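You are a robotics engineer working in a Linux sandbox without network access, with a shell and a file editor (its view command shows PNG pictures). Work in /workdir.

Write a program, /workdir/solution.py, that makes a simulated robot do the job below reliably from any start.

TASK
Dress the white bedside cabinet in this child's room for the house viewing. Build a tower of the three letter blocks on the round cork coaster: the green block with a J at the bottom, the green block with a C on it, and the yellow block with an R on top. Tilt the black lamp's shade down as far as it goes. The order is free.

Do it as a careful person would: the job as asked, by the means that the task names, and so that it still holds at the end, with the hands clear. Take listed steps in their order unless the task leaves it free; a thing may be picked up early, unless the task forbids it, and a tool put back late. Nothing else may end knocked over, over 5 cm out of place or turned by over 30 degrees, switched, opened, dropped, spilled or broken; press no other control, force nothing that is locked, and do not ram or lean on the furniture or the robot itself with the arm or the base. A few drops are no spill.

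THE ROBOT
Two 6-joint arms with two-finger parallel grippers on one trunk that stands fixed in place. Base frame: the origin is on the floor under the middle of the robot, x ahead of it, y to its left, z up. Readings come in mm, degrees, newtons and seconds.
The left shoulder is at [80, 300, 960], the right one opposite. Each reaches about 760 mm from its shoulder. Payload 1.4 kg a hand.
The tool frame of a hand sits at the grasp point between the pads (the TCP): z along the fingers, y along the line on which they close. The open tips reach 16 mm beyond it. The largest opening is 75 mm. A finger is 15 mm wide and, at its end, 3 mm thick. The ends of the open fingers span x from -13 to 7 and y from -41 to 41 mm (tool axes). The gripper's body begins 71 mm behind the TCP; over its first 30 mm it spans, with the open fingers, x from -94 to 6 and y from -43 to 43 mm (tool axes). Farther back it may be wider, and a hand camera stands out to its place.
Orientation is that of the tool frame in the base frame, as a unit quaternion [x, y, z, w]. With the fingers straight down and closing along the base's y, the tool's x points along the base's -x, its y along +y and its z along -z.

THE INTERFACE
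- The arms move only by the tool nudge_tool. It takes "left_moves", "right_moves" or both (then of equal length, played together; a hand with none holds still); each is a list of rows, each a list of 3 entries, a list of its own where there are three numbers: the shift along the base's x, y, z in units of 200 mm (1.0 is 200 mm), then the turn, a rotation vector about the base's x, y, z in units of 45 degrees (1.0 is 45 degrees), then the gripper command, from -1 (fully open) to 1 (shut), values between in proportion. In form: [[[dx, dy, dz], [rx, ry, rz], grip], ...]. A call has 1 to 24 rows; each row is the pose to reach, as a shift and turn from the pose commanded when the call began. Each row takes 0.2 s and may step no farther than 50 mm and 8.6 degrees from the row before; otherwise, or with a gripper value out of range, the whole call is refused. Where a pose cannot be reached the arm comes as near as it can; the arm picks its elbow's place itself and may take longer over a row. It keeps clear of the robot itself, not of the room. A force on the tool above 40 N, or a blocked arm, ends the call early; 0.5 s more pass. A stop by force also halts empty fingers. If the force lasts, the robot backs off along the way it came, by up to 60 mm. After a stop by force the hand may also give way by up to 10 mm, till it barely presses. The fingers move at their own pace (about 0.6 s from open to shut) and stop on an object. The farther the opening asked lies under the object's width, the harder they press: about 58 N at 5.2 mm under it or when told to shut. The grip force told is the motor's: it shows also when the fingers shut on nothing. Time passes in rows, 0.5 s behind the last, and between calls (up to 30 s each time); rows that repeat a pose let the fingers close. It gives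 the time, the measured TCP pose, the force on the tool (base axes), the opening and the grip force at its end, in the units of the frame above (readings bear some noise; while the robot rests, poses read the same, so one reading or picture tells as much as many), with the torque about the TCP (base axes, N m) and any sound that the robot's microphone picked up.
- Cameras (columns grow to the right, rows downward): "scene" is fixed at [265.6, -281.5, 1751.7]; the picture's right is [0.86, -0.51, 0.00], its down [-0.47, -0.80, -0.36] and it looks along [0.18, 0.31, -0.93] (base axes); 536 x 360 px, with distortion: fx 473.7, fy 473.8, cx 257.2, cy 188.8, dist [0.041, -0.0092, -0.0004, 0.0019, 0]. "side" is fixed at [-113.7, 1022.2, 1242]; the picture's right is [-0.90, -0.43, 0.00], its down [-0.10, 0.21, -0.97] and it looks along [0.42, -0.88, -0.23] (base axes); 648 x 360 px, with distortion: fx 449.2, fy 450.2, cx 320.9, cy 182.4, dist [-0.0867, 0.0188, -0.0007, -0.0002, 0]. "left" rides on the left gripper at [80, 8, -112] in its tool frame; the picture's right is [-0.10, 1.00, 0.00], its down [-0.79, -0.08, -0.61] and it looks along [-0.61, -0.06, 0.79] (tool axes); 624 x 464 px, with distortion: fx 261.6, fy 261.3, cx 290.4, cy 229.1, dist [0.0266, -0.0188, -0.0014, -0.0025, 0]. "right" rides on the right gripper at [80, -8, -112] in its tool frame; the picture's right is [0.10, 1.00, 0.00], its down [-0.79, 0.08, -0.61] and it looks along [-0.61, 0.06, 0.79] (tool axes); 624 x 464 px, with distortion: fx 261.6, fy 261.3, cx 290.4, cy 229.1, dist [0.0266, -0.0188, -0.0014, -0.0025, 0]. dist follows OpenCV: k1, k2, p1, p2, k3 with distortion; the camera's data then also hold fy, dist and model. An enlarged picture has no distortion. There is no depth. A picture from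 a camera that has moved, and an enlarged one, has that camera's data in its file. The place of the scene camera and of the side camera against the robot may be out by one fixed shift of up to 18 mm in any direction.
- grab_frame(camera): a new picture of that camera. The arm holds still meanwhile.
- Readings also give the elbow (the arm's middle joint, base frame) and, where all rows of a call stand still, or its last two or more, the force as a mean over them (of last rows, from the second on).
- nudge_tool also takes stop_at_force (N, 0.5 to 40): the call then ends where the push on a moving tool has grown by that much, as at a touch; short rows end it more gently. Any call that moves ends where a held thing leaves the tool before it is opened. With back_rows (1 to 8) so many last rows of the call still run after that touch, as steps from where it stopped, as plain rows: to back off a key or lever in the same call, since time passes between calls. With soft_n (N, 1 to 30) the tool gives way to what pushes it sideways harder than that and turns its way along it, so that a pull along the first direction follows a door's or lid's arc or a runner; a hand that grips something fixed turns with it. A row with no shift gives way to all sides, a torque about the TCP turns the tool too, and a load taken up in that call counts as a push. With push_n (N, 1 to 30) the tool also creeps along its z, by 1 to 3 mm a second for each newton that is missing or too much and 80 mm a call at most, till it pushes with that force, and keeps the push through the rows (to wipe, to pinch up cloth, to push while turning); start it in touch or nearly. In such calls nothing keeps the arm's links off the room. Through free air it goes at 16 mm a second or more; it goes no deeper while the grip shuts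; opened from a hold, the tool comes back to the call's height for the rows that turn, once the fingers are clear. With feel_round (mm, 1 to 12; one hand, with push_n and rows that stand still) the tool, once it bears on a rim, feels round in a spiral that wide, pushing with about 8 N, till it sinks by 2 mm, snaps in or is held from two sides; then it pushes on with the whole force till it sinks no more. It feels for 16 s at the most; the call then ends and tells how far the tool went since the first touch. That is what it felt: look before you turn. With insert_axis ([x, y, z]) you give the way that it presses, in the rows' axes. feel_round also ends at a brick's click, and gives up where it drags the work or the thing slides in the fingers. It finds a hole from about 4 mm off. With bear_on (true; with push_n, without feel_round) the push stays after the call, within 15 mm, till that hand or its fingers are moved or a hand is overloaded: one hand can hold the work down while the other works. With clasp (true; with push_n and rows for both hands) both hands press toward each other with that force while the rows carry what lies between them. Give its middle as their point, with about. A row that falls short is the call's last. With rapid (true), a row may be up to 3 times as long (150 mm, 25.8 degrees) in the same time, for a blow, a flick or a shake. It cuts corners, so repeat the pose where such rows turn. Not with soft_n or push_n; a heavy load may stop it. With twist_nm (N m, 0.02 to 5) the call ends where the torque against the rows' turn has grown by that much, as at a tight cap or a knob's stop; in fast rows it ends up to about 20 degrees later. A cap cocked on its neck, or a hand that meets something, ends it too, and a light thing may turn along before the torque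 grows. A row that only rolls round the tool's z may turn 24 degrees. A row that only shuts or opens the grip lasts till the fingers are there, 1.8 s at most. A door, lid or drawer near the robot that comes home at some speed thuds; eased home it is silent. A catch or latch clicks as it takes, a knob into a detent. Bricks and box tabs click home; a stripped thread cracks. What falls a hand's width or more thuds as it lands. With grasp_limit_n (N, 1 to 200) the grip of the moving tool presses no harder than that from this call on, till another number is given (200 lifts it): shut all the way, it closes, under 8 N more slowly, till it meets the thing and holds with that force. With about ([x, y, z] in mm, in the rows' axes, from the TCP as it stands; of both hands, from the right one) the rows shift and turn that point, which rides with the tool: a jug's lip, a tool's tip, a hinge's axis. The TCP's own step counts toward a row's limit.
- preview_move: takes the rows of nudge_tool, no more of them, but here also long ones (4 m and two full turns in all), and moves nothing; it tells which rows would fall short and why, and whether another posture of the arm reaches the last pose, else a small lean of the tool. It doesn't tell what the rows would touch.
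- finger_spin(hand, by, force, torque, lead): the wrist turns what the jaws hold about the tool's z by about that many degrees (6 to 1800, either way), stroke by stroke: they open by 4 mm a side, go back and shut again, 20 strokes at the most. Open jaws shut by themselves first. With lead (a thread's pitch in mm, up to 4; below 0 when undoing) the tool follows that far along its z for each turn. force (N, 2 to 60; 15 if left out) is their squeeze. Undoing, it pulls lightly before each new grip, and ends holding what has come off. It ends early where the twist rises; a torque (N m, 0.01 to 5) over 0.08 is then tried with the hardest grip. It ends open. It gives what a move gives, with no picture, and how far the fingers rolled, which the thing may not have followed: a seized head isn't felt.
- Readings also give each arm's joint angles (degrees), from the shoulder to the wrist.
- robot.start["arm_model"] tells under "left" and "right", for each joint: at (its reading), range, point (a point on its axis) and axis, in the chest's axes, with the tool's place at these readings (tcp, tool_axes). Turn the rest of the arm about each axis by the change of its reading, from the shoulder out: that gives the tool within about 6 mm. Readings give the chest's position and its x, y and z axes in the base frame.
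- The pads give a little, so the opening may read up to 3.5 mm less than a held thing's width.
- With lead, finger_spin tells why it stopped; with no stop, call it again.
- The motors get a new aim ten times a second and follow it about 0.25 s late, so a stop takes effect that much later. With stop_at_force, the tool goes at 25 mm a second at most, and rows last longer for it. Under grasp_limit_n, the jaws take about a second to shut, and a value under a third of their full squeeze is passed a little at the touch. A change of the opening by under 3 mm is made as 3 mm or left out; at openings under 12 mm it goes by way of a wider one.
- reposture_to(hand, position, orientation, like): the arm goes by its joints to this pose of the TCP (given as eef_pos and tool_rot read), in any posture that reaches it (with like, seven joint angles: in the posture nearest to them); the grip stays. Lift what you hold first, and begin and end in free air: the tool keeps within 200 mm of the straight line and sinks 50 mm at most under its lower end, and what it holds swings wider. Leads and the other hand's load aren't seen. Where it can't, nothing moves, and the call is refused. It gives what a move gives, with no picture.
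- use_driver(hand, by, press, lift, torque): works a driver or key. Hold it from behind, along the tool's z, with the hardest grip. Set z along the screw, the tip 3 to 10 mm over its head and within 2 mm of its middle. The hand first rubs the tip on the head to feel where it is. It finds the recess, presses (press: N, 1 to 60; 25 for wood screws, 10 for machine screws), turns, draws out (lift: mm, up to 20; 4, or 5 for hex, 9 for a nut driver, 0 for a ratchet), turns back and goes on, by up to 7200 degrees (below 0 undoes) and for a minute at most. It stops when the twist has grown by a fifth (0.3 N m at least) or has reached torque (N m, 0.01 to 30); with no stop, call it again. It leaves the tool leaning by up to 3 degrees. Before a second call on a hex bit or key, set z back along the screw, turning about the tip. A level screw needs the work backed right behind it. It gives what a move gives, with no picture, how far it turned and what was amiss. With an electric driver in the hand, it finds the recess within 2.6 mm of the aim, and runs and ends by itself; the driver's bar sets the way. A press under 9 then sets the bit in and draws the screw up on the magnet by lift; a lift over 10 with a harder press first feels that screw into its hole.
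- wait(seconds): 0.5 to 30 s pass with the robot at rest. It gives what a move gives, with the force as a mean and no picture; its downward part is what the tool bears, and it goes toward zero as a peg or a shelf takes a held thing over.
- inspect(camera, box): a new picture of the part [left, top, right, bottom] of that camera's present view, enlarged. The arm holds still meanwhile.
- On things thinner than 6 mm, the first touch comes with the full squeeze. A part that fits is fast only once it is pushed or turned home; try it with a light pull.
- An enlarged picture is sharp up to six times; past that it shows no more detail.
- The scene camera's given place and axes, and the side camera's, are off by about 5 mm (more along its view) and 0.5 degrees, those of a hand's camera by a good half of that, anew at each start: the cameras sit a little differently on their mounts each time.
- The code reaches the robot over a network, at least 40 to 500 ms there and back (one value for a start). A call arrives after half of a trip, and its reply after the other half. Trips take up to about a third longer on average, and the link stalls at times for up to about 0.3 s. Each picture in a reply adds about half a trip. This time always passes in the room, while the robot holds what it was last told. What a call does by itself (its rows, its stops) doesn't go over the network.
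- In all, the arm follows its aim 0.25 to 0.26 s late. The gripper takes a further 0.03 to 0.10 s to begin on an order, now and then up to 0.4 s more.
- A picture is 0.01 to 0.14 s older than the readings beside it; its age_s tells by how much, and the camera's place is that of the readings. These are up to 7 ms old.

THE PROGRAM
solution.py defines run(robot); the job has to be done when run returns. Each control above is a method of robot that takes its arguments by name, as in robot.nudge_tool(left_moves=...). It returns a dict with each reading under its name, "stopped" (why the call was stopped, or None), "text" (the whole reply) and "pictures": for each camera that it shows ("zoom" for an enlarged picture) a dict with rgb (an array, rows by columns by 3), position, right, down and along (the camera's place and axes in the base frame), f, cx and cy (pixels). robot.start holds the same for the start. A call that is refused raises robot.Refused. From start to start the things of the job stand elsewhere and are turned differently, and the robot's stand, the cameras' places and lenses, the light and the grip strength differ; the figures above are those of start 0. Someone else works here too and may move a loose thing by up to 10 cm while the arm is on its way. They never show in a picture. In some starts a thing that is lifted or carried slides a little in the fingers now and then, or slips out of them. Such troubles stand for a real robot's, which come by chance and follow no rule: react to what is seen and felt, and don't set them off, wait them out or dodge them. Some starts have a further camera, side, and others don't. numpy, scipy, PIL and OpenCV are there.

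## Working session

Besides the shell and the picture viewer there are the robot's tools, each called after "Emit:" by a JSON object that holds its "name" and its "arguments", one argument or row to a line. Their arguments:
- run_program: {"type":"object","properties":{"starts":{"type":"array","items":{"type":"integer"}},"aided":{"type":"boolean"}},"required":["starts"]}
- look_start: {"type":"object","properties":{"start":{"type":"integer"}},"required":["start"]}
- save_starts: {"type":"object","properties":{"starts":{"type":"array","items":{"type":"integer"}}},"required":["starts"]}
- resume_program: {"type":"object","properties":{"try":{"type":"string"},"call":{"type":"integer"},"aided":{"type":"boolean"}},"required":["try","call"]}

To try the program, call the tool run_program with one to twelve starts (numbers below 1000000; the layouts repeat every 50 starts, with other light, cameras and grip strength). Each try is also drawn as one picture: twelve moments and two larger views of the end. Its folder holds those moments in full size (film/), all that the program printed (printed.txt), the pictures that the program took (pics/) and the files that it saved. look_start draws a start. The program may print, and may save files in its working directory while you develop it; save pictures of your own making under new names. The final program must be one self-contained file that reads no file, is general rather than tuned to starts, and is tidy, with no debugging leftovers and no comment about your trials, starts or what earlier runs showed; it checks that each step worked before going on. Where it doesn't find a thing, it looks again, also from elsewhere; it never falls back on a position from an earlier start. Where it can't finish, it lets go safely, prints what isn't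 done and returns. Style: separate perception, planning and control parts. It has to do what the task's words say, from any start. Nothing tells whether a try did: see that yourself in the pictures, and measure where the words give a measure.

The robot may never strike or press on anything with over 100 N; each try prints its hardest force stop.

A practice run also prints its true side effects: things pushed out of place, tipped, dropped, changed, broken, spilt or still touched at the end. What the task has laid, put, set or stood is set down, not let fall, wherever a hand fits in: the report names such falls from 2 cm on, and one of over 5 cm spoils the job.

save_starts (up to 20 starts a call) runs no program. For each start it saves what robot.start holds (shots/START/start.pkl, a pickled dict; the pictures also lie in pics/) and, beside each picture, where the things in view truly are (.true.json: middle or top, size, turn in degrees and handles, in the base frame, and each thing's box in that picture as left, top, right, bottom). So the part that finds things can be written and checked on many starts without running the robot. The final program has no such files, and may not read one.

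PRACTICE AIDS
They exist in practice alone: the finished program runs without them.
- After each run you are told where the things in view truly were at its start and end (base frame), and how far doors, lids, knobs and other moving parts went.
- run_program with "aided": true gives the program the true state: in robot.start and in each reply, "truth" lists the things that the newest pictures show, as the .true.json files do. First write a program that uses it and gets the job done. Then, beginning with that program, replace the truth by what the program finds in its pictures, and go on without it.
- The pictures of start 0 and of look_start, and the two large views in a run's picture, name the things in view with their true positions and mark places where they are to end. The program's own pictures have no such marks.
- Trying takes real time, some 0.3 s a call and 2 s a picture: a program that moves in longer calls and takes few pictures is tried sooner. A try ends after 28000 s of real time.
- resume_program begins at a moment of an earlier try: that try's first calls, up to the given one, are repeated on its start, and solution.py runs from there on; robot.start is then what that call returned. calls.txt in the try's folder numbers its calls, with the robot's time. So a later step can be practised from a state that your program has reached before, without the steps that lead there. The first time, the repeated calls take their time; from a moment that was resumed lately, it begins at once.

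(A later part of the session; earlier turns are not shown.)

```bash
cd /workdir/dev; ls -la; wc -l p*.py hooks.py; cat build.sh; cat p1_head.py p2a_view.py
```

```text
total 284
drwxr-xr-x  3 agent agent  4096 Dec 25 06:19 .
drwxr-xr-x 10 agent agent  4096 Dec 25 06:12 ..
drwxr-xr-x  2 agent agent  4096 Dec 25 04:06 __pycache__
-rwxr-xr-x  1 agent agent   337 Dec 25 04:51 build.sh
-rw-r--r--  1 agent agent 79433 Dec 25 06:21 built.py
-rw-r--r--  1 agent agent   128 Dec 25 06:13 cat.sh
-rw-r--r--  1 agent agent   820 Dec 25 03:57 common.py
-rw-r--r--  1 agent agent  1145 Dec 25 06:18 f1.py
-rw-r--r--  1 agent agent  5001 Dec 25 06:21 hooks.py
-rw-r--r--  1 agent agent  2046 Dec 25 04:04 mini.py
-rw-r--r--  1 agent agent  8812 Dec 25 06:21 p1_head.py
-rw-r--r--  1 agent agent 10364 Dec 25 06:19 p2a_view.py
-rw-r--r--  1 agent agent 11353 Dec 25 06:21 p2b_find.py
-rw-r--r--  1 agent agent  9308 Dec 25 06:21 p2c_eyes.py
-rw-r--r--  1 agent agent 11786 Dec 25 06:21 p3_plan.py
-rw-r--r--  1 agent agent  9285 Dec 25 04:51 p3b_choose.py
-rw-r--r--  1 agent agent  4105 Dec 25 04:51 p4_control.py
-rw-r--r--  1 agent agent 14420 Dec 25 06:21 p5_job.py
-rw-r--r--  1 agent agent  1032 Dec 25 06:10 s1.py
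-rw-r--r--  1 agent agent  1715 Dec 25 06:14 s2.py
-rw-r--r--  1 agent agent   484 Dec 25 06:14 s3.py
-rw-r--r--  1 agent agent  1984 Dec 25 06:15 s4.py
-rw-r--r--  1 agent agent   443 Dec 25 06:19 s5.py
-rw-r--r--  1 agent agent  1551 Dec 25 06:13 show.py
-rw-r--r--  1 agent agent  1071 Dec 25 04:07 t1.py
-rw-r--r--  1 agent agent   558 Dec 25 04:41 t10.py
-rw-r--r--  1 agent agent   525 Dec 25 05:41 t11.py
-rw-r--r--  1 agent agent  1973 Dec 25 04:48 t2.py
-rw-r--r--  1 agent agent  1360 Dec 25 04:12 t3.py
-rw-r--r--  1 agent agent  1463 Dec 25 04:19 t4.py
-rw-r--r--  1 agent agent  1177 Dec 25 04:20 t5.py
-rw-r--r--  1 agent agent   947 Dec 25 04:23 t6.py
-rw-r--r--  1 agent agent   747 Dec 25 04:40 t7.py
-rw-r--r--  1 agent agent  1006 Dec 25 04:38 t8.py
-rw-r--r--  1 agent agent  3062 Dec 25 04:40 t9.py
  224 p1_head.py
  206 p2a_view.py
  223 p2b_find.py
  171 p2c_eyes.py
  229 p3_plan.py
  195 p3b_choose.py
   91 p4_control.py
  315 p5_job.py
   87 hooks.py
 1741 total
#!/bin/bash
# build.sh final | dev
cd /workdir/dev
cat p1_head.py p2a_view.py p2b_find.py p2c_eyes.py p3_plan.py p3b_choose.py p4_control.py p5_job.py > /workdir/dev/built.py
if [ "$1" = final ]; then cp built.py ../solution.py; else cat built.py hooks.py > ../solution.py; fi
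python -m py_compile ../solution.py && wc -l ../solution.py
"""Builds the J-C-R block tower on the cork coaster and tilts the lamp's shade down.

Parts: models of the things, perception, planning, control, and the job itself.
Lengths are in mm and angles in degrees; places are in the robot's base frame.
"""
from dataclasses import dataclass, field, replace

import cv2
import numpy as np
from scipy.ndimage import gaussian_filter1d, map_coordinates
from scipy.optimize import least_squares
from scipy.sparse.csgraph import dijkstra
from scipy.spatial.transform import Rotation

UP = np.array([0.0, 0.0, 1.0])


def unit(v):
    return v / np.maximum(np.linalg.norm(v, axis=-1, keepdims=True), 1e-9)


def heading(azimuth):
    """The level unit vector at an azimuth."""
    a = np.radians(azimuth)
    return np.stack([np.cos(a), np.sin(a), np.zeros_like(a)], -1)


def azimuth_of(v):
    return np.degrees(np.arctan2(v[..., 1], v[..., 0]))


def wrap(angle, period=360.0):
    return (angle + period / 2) % period - period / 2


def turn(vector):
    """The rotation matrix of a rotation vector."""
    return Rotation.from_rotvec(vector, degrees=True).as_matrix()


def turn_vector(matrix):
    return Rotation.from_matrix(matrix).as_rotvec(degrees=True)


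def level_distance(a, b):
    return float(np.linalg.norm((a - b)[:2]))


# ======================================================================================
# Models of the things
# ======================================================================================

TOWER = ("J", "C", "R")
COLOUR = {"J": "green", "C": "green", "R": "yellow"}
BLOCK = 34.0
COASTER_RADIUS, COASTER_HEIGHT = 50.0, 6.0
USUAL_TOP = 720.0  # where the search begins; the top's height is then measured
ALLOWED_OFFSET = {"J": 12.0, "C": 5.0, "R": 5.0}  # from the middle of what a block stands on


@dataclass
class Cube:
    """A block: its middle, and its axes as the columns of a matrix."""
    centre: np.ndarray
    axes: np.ndarray

    @classmethod
    def upright(cls, centre, yaw):
        return cls(np.asarray(centre, float), turn(UP * yaw))

    def squared_to(self, axes):
        """The same cube, its axes renamed so that they lie nearest to the given ones."""
        options = self.axes @ Rotation.create_group("O").as_matrix()
        return Cube(self.centre, options[np.argmax(np.einsum("nij,ij->n", options, axes))])

    def relative_to(self, origin, axes):
        return Cube((self.centre - origin) @ axes, axes.T @ self.axes)

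    def placed_at(self, origin, axes):
        return Cube(origin + axes @ self.centre, axes @ self.axes)

    def turned(self, vector):
        return Cube(self.centre, turn(vector) @ self.axes)

    def angle_to(self, other):
        return float(np.linalg.norm(turn_vector(self.squared_to(other.axes).axes @ other.axes.T)))

    @property
    def yaw(self):
        return float(azimuth_of(self.squared_to(np.eye(3)).axes[:, 0]))

    @property
    def lean(self):
        return float(np.degrees(np.arccos(min(1.0, np.abs(self.axes[2]).max()))))

    def corners(self):
        signs = np.array([[x, y, z] for x in (-1, 1) for y in (-1, 1) for z in (-1, 1)])
        return self.centre + signs @ self.axes.T * BLOCK / 2

    def distance(self, points):
        over = np.abs((points - self.centre) @ self.axes) - BLOCK / 2
        return np.linalg.norm(np.maximum(over, 0), axis=-1) + np.minimum(over.max(-1), 0)


def round_distance(radial, axial):
    """Distance to a round body from how far a point lies beyond its side and its ends."""
    outside = np.hypot(np.maximum(radial, 0), np.maximum(axial, 0))
    return outside + np.minimum(np.maximum(radial, axial), 0)


@dataclass
class Lamp:
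    """The lamp: the middle of its foot, where the shade points, and the shade's elevation."""
    foot: np.ndarray
    azimuth: float
    elevation: float

    FOOT_RADIUS, FOOT_HEIGHT = 74.0, 22.0
    HINGE = (45.4, 297.0)  # ahead of the foot's middle, and above it
    STEM = ((-32, 20), (-32, 130), (-24, 195), (-2, 250), (45, 297))
    STEM_RADIUS = 12.0
    AXIS_OVER_HINGE = 21.5
    PROFILE = np.array([(-28, 22), (22, 22), (29, 31), (44, 41.5), (72, 49), (100, 54), (119, 57.5)])
    SWITCH_END = -48.0
    LOWEST = -58.0  # the shade's elevation at its lower stop

    @property
    def hinge(self):
        return self.foot + self.HINGE[0] * heading(self.azimuth) + self.HINGE[1] * UP

    def shade_axes(self):
        """Rows: along the shade towards its mouth, sideways, and up from its axis."""
        ahead, e = heading(self.azimuth), np.radians(self.elevation)
        along = np.cos(e) * ahead + np.sin(e) * UP
        side = np.cross(UP, ahead)
        return np.array([along, side, np.cross(along, side)])

    def on_shade(self, local):
        """Points given in the shade's axes, from its axis above the hinge."""
        return self.hinge + (np.asarray(local) + UP * self.AXIS_OVER_HINGE) @ self.shade_axes()

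    def shade_distance(self, points):
        local = (points - self.on_shade(np.zeros(3))) @ self.shade_axes().T
        along, radius = local[..., 0], np.hypot(local[..., 1], local[..., 2])
        return round_distance(radius - np.interp(along, *self.PROFILE.T),
                              np.maximum(along - self.PROFILE[-1, 0], self.SWITCH_END - along))

    def stand_distance(self, points):
        d = points - self.foot
        foot = round_distance(np.hypot(d[..., 0], d[..., 1]) - self.FOOT_RADIUS,
                              d[..., 2] - self.FOOT_HEIGHT)
        ahead, height = np.array(self.STEM, float).T
        off_stem = d - np.interp(d[..., 2], height, ahead)[..., None] * heading(self.azimuth)
        stem = round_distance(np.hypot(off_stem[..., 0], off_stem[..., 1]) - self.STEM_RADIUS,
                              d[..., 2] - height[-1])
        return np.minimum(foot, stem)


@dataclass
class World:
    """What is known of the things, in the frame of the scene camera."""
    top: float = USUAL_TOP
    coaster: np.ndarray = None  # the middle of its upper face
    lamp: Lamp = None
    blocks: dict = field(default_factory=dict)
    outline: np.ndarray = None  # round the part of the top on which things were seen to stand

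    def missing(self):
        names = [name for name in ("coaster", "lamp") if getattr(self, name) is None]
        return names + [f"block {letter}" for letter in TOWER if letter not in self.blocks]

    def with_block(self, letter, cube):
        return replace(self, blocks={**self.blocks, letter: cube})

    def without(self, *letters):
        return replace(self, blocks={k: c for k, c in self.blocks.items() if k not in letters})

    def as_cube(self, name):
        """The pose of a block, given by its letter, or of the "coaster"."""
        return Cube.upright(self.coaster, 0.0) if name == "coaster" else self.blocks[name]

    def extent(self, name):
        """Points all round a block or the coaster."""
        if name == "coaster":
            return self.coaster + COASTER_RADIUS * heading(np.arange(0.0, 360.0, 30.0))
        return self.blocks[name].corners()

    def seat(self, letter):
        """Where a block's middle belongs."""
        level = TOWER.index(letter)
        if level:
            return self.blocks[TOWER[level - 1]].centre + BLOCK * UP
        return self.coaster + BLOCK / 2 * UP

    def built(self, doubt=0.0):
        """How many blocks, from the bottom up, stand as they should, give or take a doubt (mm)."""
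        for count, letter in enumerate(TOWER):
            cube = self.blocks.get(letter)
            if (cube is None or self.coaster is None or cube.lean > 1
                    or np.linalg.norm(cube.centre - self.seat(letter)) > ALLOWED_OFFSET[letter] + doubt):
                return count
        return len(TOWER)

    def covered(self, letter):
        above = self.blocks[letter].centre + BLOCK * UP
        return any(np.linalg.norm(c.centre - above) < 0.7 * BLOCK for c in self.blocks.values())

    def resting_height(self, centre):
        """The nearest height at which a block's middle can rest at this place."""
        lowest = self.top + BLOCK / 2
        if self.coaster is not None and level_distance(centre, self.coaster) < COASTER_RADIUS:
            lowest += COASTER_HEIGHT
        return lowest + BLOCK * np.clip(np.rint((centre[2] - lowest) / BLOCK), 0, 2)

    def note_outline(self):
        rim = heading(np.arange(0.0, 360.0, 30.0))
        points = [c.centre + BLOCK / 2 * rim for c in self.blocks.values()]
        points += [self.coaster + COASTER_RADIUS * rim, self.lamp.foot + Lamp.FOOT_RADIUS * rim]
        self.outline = cv2.convexHull(np.vstack(points)[:, :2].astype(np.float32))[:, 0]

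    def depth_on_top(self, points):
        """How far inside the outline each point lies."""
        return np.array([cv2.pointPolygonTest(self.outline, tuple(p[:2]), True) for p in points])

# ======================================================================================
# Perception
# ======================================================================================

class View:
    """A picture together with the camera that took it."""

    def __init__(self, picture):
        self.rgb = np.asarray(picture["rgb"], np.float32)
        self.size = np.array(self.rgb.shape[1::-1])
        self.position = np.array(picture["position"], float)
        self.axes = Rotation.from_matrix(
            np.array([picture["right"], picture["down"], picture["along"]], float).T).as_matrix()
        self.focal = np.array([picture["f"], picture.get("fy", picture["f"])], float)
        self.centre = np.array([picture["cx"], picture["cy"]], float)
        self.dist = np.array(picture.get("dist", np.zeros(5)), float)

    def project(self, points):
        local = (points - self.position) @ self.axes
        depth = np.maximum(local[..., 2], 1.0)
        x, y = np.clip(local[..., 0] / depth, -2, 2), np.clip(local[..., 1] / depth, -2, 2)
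        k1, k2, p1, p2, k3 = self.dist
        r2 = np.minimum(x * x + y * y, 2.5)
        gain = 1 + r2 * (k1 + r2 * (k2 + r2 * k3))
        bent = np.stack([x * gain + 2 * p1 * x * y + p2 * (r2 + 2 * x * x),
                         y * gain + 2 * p2 * x * y + p1 * (r2 + 2 * y * y)], -1)
        return self.centre + self.focal * bent

    def ray(self, pixel):
        """The line of sight through a pixel, scaled to unit depth."""
        bent = ((np.asarray(pixel, float) - self.centre) / self.focal).reshape(1, 1, 2)
        return self.axes @ np.append(cv2.undistortPoints(bent, np.eye(3), self.dist).ravel(), 1.0)

    def at_height(self, pixel, height):
        ray = self.ray(pixel)
        return self.position + ray * (height - self.position[2]) / min(ray[2], -1e-3)

    def scale(self, point):
        """Pixels per mm at a point."""
        return self.focal[0] / max((point - self.position) @ self.axes[:, 2], 1.0)

    def shows(self, points):
        pixels = self.project(points)
        return np.all((pixels > 1) & (pixels < self.size - 2), -1)

    def sample(self, image, points):
        pixels = self.project(points)
        return map_coordinates(image, [pixels[..., 1], pixels[..., 0]], order=1, mode="nearest")

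    def ink(self, colour, blur):
        """How strongly each pixel shows a colour, whatever the light: about 1 on the paint.
        Bare wood and a block's pale ground show neither green nor yellow."""
        r, g, b = np.moveaxis(cv2.GaussianBlur(self.rgb, (0, 0), max(blur, 0.3)), -1, 0)
        if colour == "green":
            return (g - r) / (g + r + 30) / 0.2
        if colour == "yellow":
            return np.maximum((np.minimum(r, 1.9 * g - 0.9 * r) - b) / (g + b + 30) / 0.4, 0.1)
        if colour == "cork":
            return (r - b) / (r + b + 30) / 0.25
        return -np.log(np.maximum(r, np.maximum(g, b)) + 12)


def peak(curves, steps):
    """Where each curve (a row) is highest, between the steps, and how high it is there."""
    best = np.clip(curves.argmax(1), 1, len(steps) - 2)
    rows = np.arange(len(curves))
    before, at, after = (curves[rows, best + k] for k in (-1, 0, 1))
    bend = np.maximum(2 * at - before - after, 1e-9)
    return steps[best] + np.clip((after - before) / (2 * bend), -1, 1) * (steps[1] - steps[0]), at


def edge_residual(view, points, outward, tangent):
    """A function that tells how far (mm) model points are seen from these edge points."""
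    pixels = view.project(points)
    along = unit(view.project(points + tangent) - pixels)
    across = np.stack([-along[:, 1], along[:, 0]], -1)
    across *= np.sign(np.sum((view.project(points + outward) - pixels) * across, -1))[:, None]
    across /= view.scale(points.mean(0))
    return lambda model: np.sum((view.project(model) - pixels) * across, -1)


def robust_fit(misses, scale, pull, count):
    """The numbers (so many) that make the misses small, where those far over the scale count
    for little, against a pull towards what is expected. Gives them and the misses left."""
    def residual(x):
        miss = misses(x) / scale
        return np.append(scale * np.sign(miss) * np.sqrt(np.log1p(miss ** 2)), pull(x))

    x = least_squares(residual, np.zeros(count), method="lm", max_nfev=12 * (count + 1)).x
    return x, misses(x)


def hidden_by(view, cubes):
    """A function that tells which points these blocks hide from the camera."""
    def hidden(points):
        sight = unit(view.position - points)[:, None] * np.arange(1.5, 150.0, 3.0)[:, None]
        behind = [(cube.distance(points[:, None] + sight) < 0.5).any(1) for cube in cubes]
        return np.any(behind + [np.zeros(len(points), bool)], axis=0)
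    return hidden


# ---- Blocks: every face bears a painted frame, and the frames give the block's pose.

FRAME_MIDDLE, FRAME_WIDTH = 13.55, 1.9


def frame_samples(count):
    """Points along the frames in the block's axes, with their faces' normals, the ways
    out from the faces' middles and the ways along the frames."""
    ways = np.vstack([np.eye(3), -np.eye(3)])
    rows = [(n * BLOCK / 2 + out * FRAME_MIDDLE + np.cross(n, out) * t, n, out, np.cross(n, out))
            for n in ways for out in ways if n @ out == 0 for t in np.linspace(-10.5, 10.5, count)]
    return np.array(rows).swapaxes(0, 1)


def visible_frames(view, cube, samples, hidden):
    """The samples that face the camera: their points in the block's axes, how squarely they
    are seen, and the samples in the base's axes."""
    placed = samples @ cube.axes.T
    placed[0] += cube.centre
    facing = np.sum(unit(view.position - placed[0]) * placed[1], -1)
    seen = facing > 0.15
    seen[seen] = ~hidden(placed[0][seen])
    return samples[0][seen], facing[seen], placed[:, seen]


def search_cube(view, colour, guesses, radius, hidden):
    """Slides each guess by up to radius (mm) across the picture, to where its frames match.
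    Gives the few best that differ from each other."""
    shrink = min(1.0, 0.9 / view.scale(guesses[0].centre))
    ink = cv2.resize(np.sqrt(np.maximum(view.ink(colour, 0.45 / shrink) + 0.2, 0)), None, fx=shrink, fy=shrink)
    reach = int(radius * view.scale(guesses[0].centre) * shrink) + 1
    pad = 2 * reach + 2
    windows = np.lib.stride_tricks.sliding_window_view(np.pad(ink, pad, "edge"), (2 * reach + 1,) * 2)
    samples, matches = frame_samples(4), []
    for cube in guesses:
        _, facing, (points, _, outward, _) = visible_frames(view, cube, samples, hidden)
        if not len(points):
            continue
        values = []
        for offset in (0.0, -2.6, 2.6):
            pixels = np.rint((view.project(points + offset * outward) + 0.5) * shrink - 0.5)
            x, y = np.clip(pixels + pad - reach, 0, np.array(windows.shape[1::-1]) - 1).T
            values.append(windows[y.astype(int), x.astype(int)])
        contrast = np.clip(values[0] - np.maximum(values[1], values[2]), 0, 0.25)
        score = np.tensordot(facing / np.sqrt(facing.sum()), contrast, 1).astype(np.float32)
        rows, columns = np.nonzero(score == cv2.dilate(score, np.ones((7, 7), np.uint8)))
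        for k in np.argsort(-score[rows, columns])[:2]:
            ray = view.ray(view.project(cube.centre) + (np.array([columns[k], rows[k]]) - reach) / shrink)
            slid = Cube(view.position + ray * view.focal[0] / view.scale(cube.centre), cube.axes)
            matches.append((score[rows[k], columns[k]], slid))
    best = []
    for _, cube in sorted(matches, key=lambda match: -match[0])[:40]:
        if not any(np.linalg.norm(np.cross(cube.centre - other.centre, view.axes[:, 2])) < 3
                   and cube.angle_to(other) < 9 for other in best):
            best.append(cube)
    return best[:5]


def refine_cube(view, ink, cube, sway, hidden):
    """Fits the frames to the picture, for a cube whose tilt is known to about sway (degrees).
    Gives the cube and the share of its frames that fit."""
    pixel = 1 / view.scale(cube.centre)
    samples, guessed, share = frame_samples(9), cube.axes, 0.0
    for span in (3.2, 2.6, 2.0, 1.4, 1.0):
        local, facing, (points, _, outward, tangent) = visible_frames(view, cube, samples, hidden)
        steps = np.linspace(-span, span, 31)

        def ink_at(offset):
            return view.sample(ink, points[:, None] + (steps + offset)[:, None] * outward[:, None])

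        half, rim = FRAME_WIDTH / 2, max(0.45, 0.8 * pixel)
        rise = np.maximum(ink_at(rim - half) - ink_at(-rim - half), 0)
        fall = np.maximum(ink_at(half - rim) - ink_at(half + rim), 0)
        offset, contrast = peak(np.sqrt(rise * fall), steps)
        good = (contrast > 0.1) & view.shows(points)
        if good.sum() < 14:
            return cube, 0.0
        miss = edge_residual(view, (points + offset[:, None] * outward)[good], outward[good], tangent[good])
        tilted = turn_vector(cube.axes @ guessed.T)[:2]
        x, left = robust_fit(lambda x: miss(cube.centre + x[:3] + local[good] @ (turn(x[3:]) @ cube.axes).T),
                             0.15 * span, lambda x: 0.3 / sway * (tilted + x[3:5]), 6)
        cube = Cube(cube.centre + x[:3], turn(x[3:]) @ cube.axes)
        fits = np.minimum(contrast[good] / 0.2, 1) / (1 + (left / max(0.3, 0.6 * pixel)) ** 4)
        share = fits @ facing[good] / max(facing.sum(), 20.0)
    return cube, share


def find_cube(view, colour, guesses, radius, sway, others):
    """The block of a colour within about radius (mm) of the guesses, among other blocks, or None.
    It is expected to lean as the first guess does, to about sway (degrees)."""
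    hidden, first = hidden_by(view, others), guesses[0]
    sight = first.centre - view.position
    count = int(0.8 * radius / np.linalg.norm(sight) / 0.06)
    guesses = [Cube(cube.centre + 0.06 * k * sight, cube.axes)
               for k in sorted(range(-count, count + 1), key=abs) for cube in guesses]
    ink = view.ink(colour, max(0.2 * view.scale(first.centre), 0.6))
    best, found = 0.55, None
    for match in search_cube(view, colour, guesses, radius, hidden):
        cube, share = refine_cube(view, ink, match, sway, hidden)
        share -= 0.004 * np.linalg.norm(turn_vector(cube.squared_to(first.axes).axes @ first.axes.T)[:2])
        if share > best:
            best, found = share, cube
    return found
```

```bash
cd /workdir/dev; cat p2b_find.py
```

```text
LETTER_STROKES = {  # width and the points along the stroke, from the face's middle
    "J": [(4.2, [(2, 7.5), (2, -4.5), (1, -6.5)]), (1.2, [(-2, 9.1), (6, 9.1)]),
          (1.5, [(1.5, -7), (-0.5, -8.8), (-3, -9.1), (-5.3, -8.4), (-5.4, -5.6)])],
    "C": [(3.4, [(-4.4, 4.6), (-5.6, 2), (-5.6, -2), (-4.4, -4.6)]),
          (1.3, [(-4, 6), (-1.5, 7.3), (2, 7.6), (5.7, 6.4), (5.7, 4)]),
          (1.3, [(-4, -6), (-1.5, -7.3), (2, -7.4), (5.7, -6.2), (5.7, -3.6)])]}


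def read_letter(view, cube):
    """The letter that a green block shows on one of its faces, or None."""
    steps = np.arange(-11, 11.1, 0.25)
    best, found = 0.6, None
    for normal, across in zip(*(np.vstack([w, -w]) for w in (cube.axes.T, np.roll(cube.axes.T, 1, 0)))):
        middle = cube.centre + normal * BLOCK / 2
        if unit(view.position - middle) @ normal < 0.2:
            continue
        points = middle + steps[None, :, None] * across - steps[:, None, None] * np.cross(normal, across)
        face = cv2.GaussianBlur(view.sample(view.ink("green", 0.5), points), (0, 0), 2.5)
        for letter, strokes in LETTER_STROKES.items():
            drawn = np.zeros(face.shape, np.float32)
            for width, stroke in strokes:
                pixels = np.rint((np.array(stroke) * (1, -1) + 11) * 4).astype(np.int32)
                cv2.polylines(drawn, [pixels], False, 1.0, int(width * 4))
            drawn = cv2.GaussianBlur(drawn, (0, 0), 2.5)
            match = max(np.corrcoef(np.rot90(face, k).ravel(), drawn.ravel())[0, 1] for k in range(4))
            if match > best:
                best, found = match, letter
    return found


# ---- Maps of the space before the robot, seen from above, in which things are searched.

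CELL = 4.0
MAP_X, MAP_Y = np.arange(220.0, 860.0, CELL), np.arange(-440.0, 440.0, CELL)


def map_points(height):
    return np.stack(np.broadcast_arrays(MAP_X[:, None], MAP_Y[None, :], height), -1)


def from_above(view, image, height):
    """An image laid on the level plane at a height; 0 where the picture does not reach."""
    points = map_points(height)
    return view.sample(image, points) * view.shows(points)


def map_peaks(score, height, least, count):
    """The places of a map's highest peaks, the highest first."""
    top = (score == cv2.dilate(score, np.ones((9, 9), np.uint8))) & (score > least)
    return list(map_points(height)[top][np.argsort(-score[top])[:count]])


def disc(radius):
    """A filter for maps that takes the mean over a disc."""
    steps = np.arange(-int(radius / CELL), int(radius / CELL) + 1) * CELL
    inside = np.hypot(steps[:, None], steps) <= radius
    return (inside / inside.sum()).astype(np.float32)


def block_spots(view, height):
    """Places at a height where the picture has a small patch of the blocks' colours."""
    r, g, b = np.moveaxis(cv2.GaussianBlur(view.rgb, (0, 0), 0.7), -1, 0)
    paint = np.minimum(g - b, 2.3 * g - b - 1.3 * r) / (g + 40)
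    paint = from_above(view, np.clip(paint, 0, 0.4), height)
    score = cv2.filter2D(paint, -1, disc(18)) - cv2.filter2D(paint, -1, disc(60))
    return map_peaks(score, height, 0.04, 6)


# ---- The coaster: a cork disc on the pale top.

RIM_ROUNDING = 2.0


def coaster_spots(view, height):
    """Places at a height where the picture has a patch of cork's colour and the coaster's size."""
    r, g, b = np.moveaxis(cv2.GaussianBlur(view.rgb, (0, 0), 1.2), -1, 0)
    hue = (g - b) / np.maximum(r - b, 1)
    cork = (view.ink("cork", 1.2) > 0.55) & (hue > 0.35) & (hue < 0.8)
    cork = from_above(view, cork.astype(np.float32), height)
    inner, outer = (cv2.filter2D(cork, -1, disc(COASTER_RADIUS + d)) for d in (-2, 20))
    return map_peaks(3 * inner - 4 * outer, height, 0.2, 3)


def fit_coaster(view, centre, hidden):
    """Fits the coaster's outline. Gives the middle of its top and the share of it that fits."""
    pixel = 1 / view.scale(centre)
    ink = np.minimum(view.ink("cork", max(0.4 / pixel, 0.8)), 0.9)
    dark = view.ink("black", 1.0)
    outward = heading(np.arange(0.0, 360.0, 4.0))
    tangent, share = np.cross(UP, outward), 0.0
    for span in (28.0, 16.0, 8.0, 4.0, 3.0):
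        across = unit(np.cross(tangent, view.position - centre - COASTER_RADIUS * outward))
        rim = ((COASTER_RADIUS - RIM_ROUNDING) * outward + RIM_ROUNDING * across
               - np.where(across[:, 2:] > 0, RIM_ROUNDING, COASTER_HEIGHT - RIM_ROUNDING) * UP)
        steps, reach = np.linspace(-span, span, 57), max(1.2, 0.08 * span, 1.5 * pixel)
        line = (centre + rim)[:, None] + steps[:, None] * outward[:, None]
        inside, outside = line - reach * outward[:, None], line + reach * outward[:, None]
        on_top = view.sample(dark, outside + outward[:, None]) < view.sample(dark, inside) + 0.35
        fall = (view.sample(ink, inside) - view.sample(ink, outside)) * (on_top & view.shows(outside))
        offset, contrast = peak(gaussian_filter1d(fall, 1.0, axis=1), steps)
        good = (contrast > 0.25) & ~hidden(centre + rim)
        if good.sum() < 20:
            return centre, 0.0
        miss = edge_residual(view, (centre + rim + offset[:, None] * outward)[good],
                             outward[good], tangent[good])
        depth = unit(centre - view.position)
        x, left = robust_fit(lambda x: miss(centre + x + rim[good]), 0.12 * span,
                             lambda x: 0.01 * span * x @ depth, 3)
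        centre, share = centre + x, np.sum(np.abs(left) < max(0.8, pixel)) / len(rim)
    return centre, share


def find_coaster(view, guess, cubes):
    centre, share = fit_coaster(view, guess, hidden_by(view, cubes))
    return centre if share > 0.3 else None


# ---- The lamp: the dark outlines of its foot and its shade.

FOOT_OUT = heading(np.arange(0.0, 360.0, 10.0))  # the ways out of the foot, all round it


def shade_outline(lamp, eye):
    """The edge of the shade's dark outside as seen from a place, in the shade's axes:
    points, the ways out of the shade there, and the ways along the edge."""
    eye = lamp.shade_axes() @ (eye - lamp.on_shade(np.zeros(3)))
    off_axis, towards = np.hypot(eye[1], eye[2]), np.arctan2(eye[2], eye[1])
    ahead, rows = np.array([1.0, 0.0, 0.0]), []

    def radial(angle):
        return np.array([0.0, np.cos(towards + angle), np.sin(towards + angle)])

    def grazing(along):
        before, radius, after = np.interp([along - 1, along, along + 1], *Lamp.PROFILE.T)
        slope = (after - before) / 2
        return radius, slope, np.arccos(np.clip((radius + slope * (eye[0] - along)) / off_axis, -1, 1))

    for along in (-20, -12, -4, 4, 12, 33, 39, 50, 58, 66, 76, 84, 92, 103, 109, 115):
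        radius, slope, angle = grazing(along)
        for way in (radial(angle), radial(-angle)) if 0 < angle < np.pi else ():
            rows.append((along * ahead + radius * way, way, ahead + slope * way))
    (back, back_radius), (mouth, mouth_radius) = Lamp.PROFILE[[0, -1]]
    for angle in np.linspace(-0.85, 0.85, 19) * grazing(mouth - 2)[2]:
        rows.append((mouth * ahead + mouth_radius * radial(angle), ahead, radial(angle + np.pi / 2)))
    for angle in np.array([-0.9, -0.7, -0.5, 0.5, 0.7, 0.9]) + np.pi * (eye[0] < back):
        rows.append((back * ahead + back_radius * radial(angle), -ahead, radial(angle + np.pi / 2)))
    return np.array(rows).swapaxes(0, 1)


def lamp_outline(lamp, eye):
    """A function that puts the outline's points on a lamp of about this pose, and the
    ways out of the lamp and along the outline at those points."""
    on_shade, shade_out, shade_along = shade_outline(lamp, eye)
    facing = (FOOT_OUT @ (eye - lamp.foot) > Lamp.FOOT_RADIUS)[:, None]
    on_foot = Lamp.FOOT_RADIUS * FOOT_OUT + np.where(facing, 4.0, 12.0) * UP
    axes = lamp.shade_axes()
    return (lambda other: np.vstack([other.on_shade(on_shade), other.foot + on_foot]),
            np.vstack([shade_out @ axes, FOOT_OUT]),
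            np.vstack([shade_along @ axes, np.cross(UP, FOOT_OUT)]))


def darkness(view, blur):
    """0 on what is as pale as the cabinet or the wall, 1 on what is as dark as the lamp."""
    dark = view.ink("black", blur)
    return np.clip((dark - np.percentile(dark, 35) - 0.15) / 0.75, 0, 1)


def search_lamp(view, top):
    """The poses of the lamp whose outlines best match the picture, the best first."""
    places, pad = map_points(top)[::2, ::2], 40
    middle, dark = places.mean((0, 1)), darkness(view, 1.2) + 1
    layers = np.array([np.pad(from_above(view, dark, top + z)[::2, ::2], pad)
                       for z in range(0, 420, 10)], np.float32)
    windows = np.lib.stride_tricks.sliding_window_view(layers, places.shape[:2], axis=(1, 2))

    def looked_up(points):
        x, y, z = np.rint((points - middle) / (2 * CELL, 2 * CELL, 10)).astype(int).T
        return windows[z, x + pad, y + pad]

    def contrast(points, outward):
        deep, inside, outside = (looked_up(points + d * outward) for d in (-20, -8, 10))
        return (((inside - 1) * (2.2 - outside) + 0.4 * (deep - 1) - 0.7) * (outside > 0)).mean(0)

    foot, found = contrast(middle + 10 * UP + Lamp.FOOT_RADIUS * FOOT_OUT, FOOT_OUT), []
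    for azimuth in np.arange(0.0, 360.0, 10.0):
        for elevation in (5.0, -25.0, -55.0):
            lamp = Lamp(middle, azimuth, elevation)
            points, outward, _ = shade_outline(lamp, view.position)
            score = 0.5 * foot + contrast(lamp.on_shade(points), outward @ lamp.shade_axes())
            found.append((score.max(), replace(lamp, foot=places.reshape(-1, 3)[score.argmax()])))
    return [lamp for _, lamp in sorted(found, key=lambda pair: -pair[0])[:6]]


def fit_lamp(view, lamp, shade_only=False):
    """Fits the lamp's outline, or only the shade's elevation on a lamp that stands where it did.
    Gives the lamp and the share of the shade's outline that fits."""
    pixel = 1 / view.scale(lamp.hinge)
    dark, share = darkness(view, max(0.6 / pixel, 0.6)), 0.0
    free = np.array([0.0, 0.0, 0.0, 1.0]) if shade_only else np.ones(4)
    for span in (24.0, 16.0, 10.0, 6.0, 4.0, 4.0):
        place, outward, tangent = lamp_outline(lamp, view.position)
        points, steps, reach = place(lamp), np.linspace(-span, span, 41), max(2.0, 1.2 * pixel)
        on_shade = np.arange(len(points)) < len(points) - len(FOOT_OUT)
        across = unit(np.cross(unit(points - view.position), tangent))
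        outward = across * np.sign(np.sum(across * outward, -1))[:, None]
        line = points[:, None] + steps[:, None] * outward[:, None]
        fall = (view.sample(dark, line - reach * outward[:, None])
                - view.sample(dark, line + reach * outward[:, None])) * view.shows(line)
        offset, contrast = peak(gaussian_filter1d(fall, 1.5, axis=1), steps)
        good = contrast > 0.25
        if np.sum(good & on_shade) < 12:
            return lamp, 0.0
        miss = edge_residual(view, (points + offset[:, None] * outward)[good], outward[good], tangent[good])

        def moved(x):
            return Lamp(lamp.foot + (x[0], x[1], 0), lamp.azimuth + x[2], lamp.elevation + x[3])

        x, left = robust_fit(lambda x: miss(place(moved(free * x))[good]), 0.2 * span, lambda x: 0.03 * x, 4)
        fits = np.abs(left) < max(4.0, 1.5 * pixel)
        lamp, share = moved(free * x), np.sum(fits & on_shade[good]) / on_shade.sum()
    return lamp, share
```

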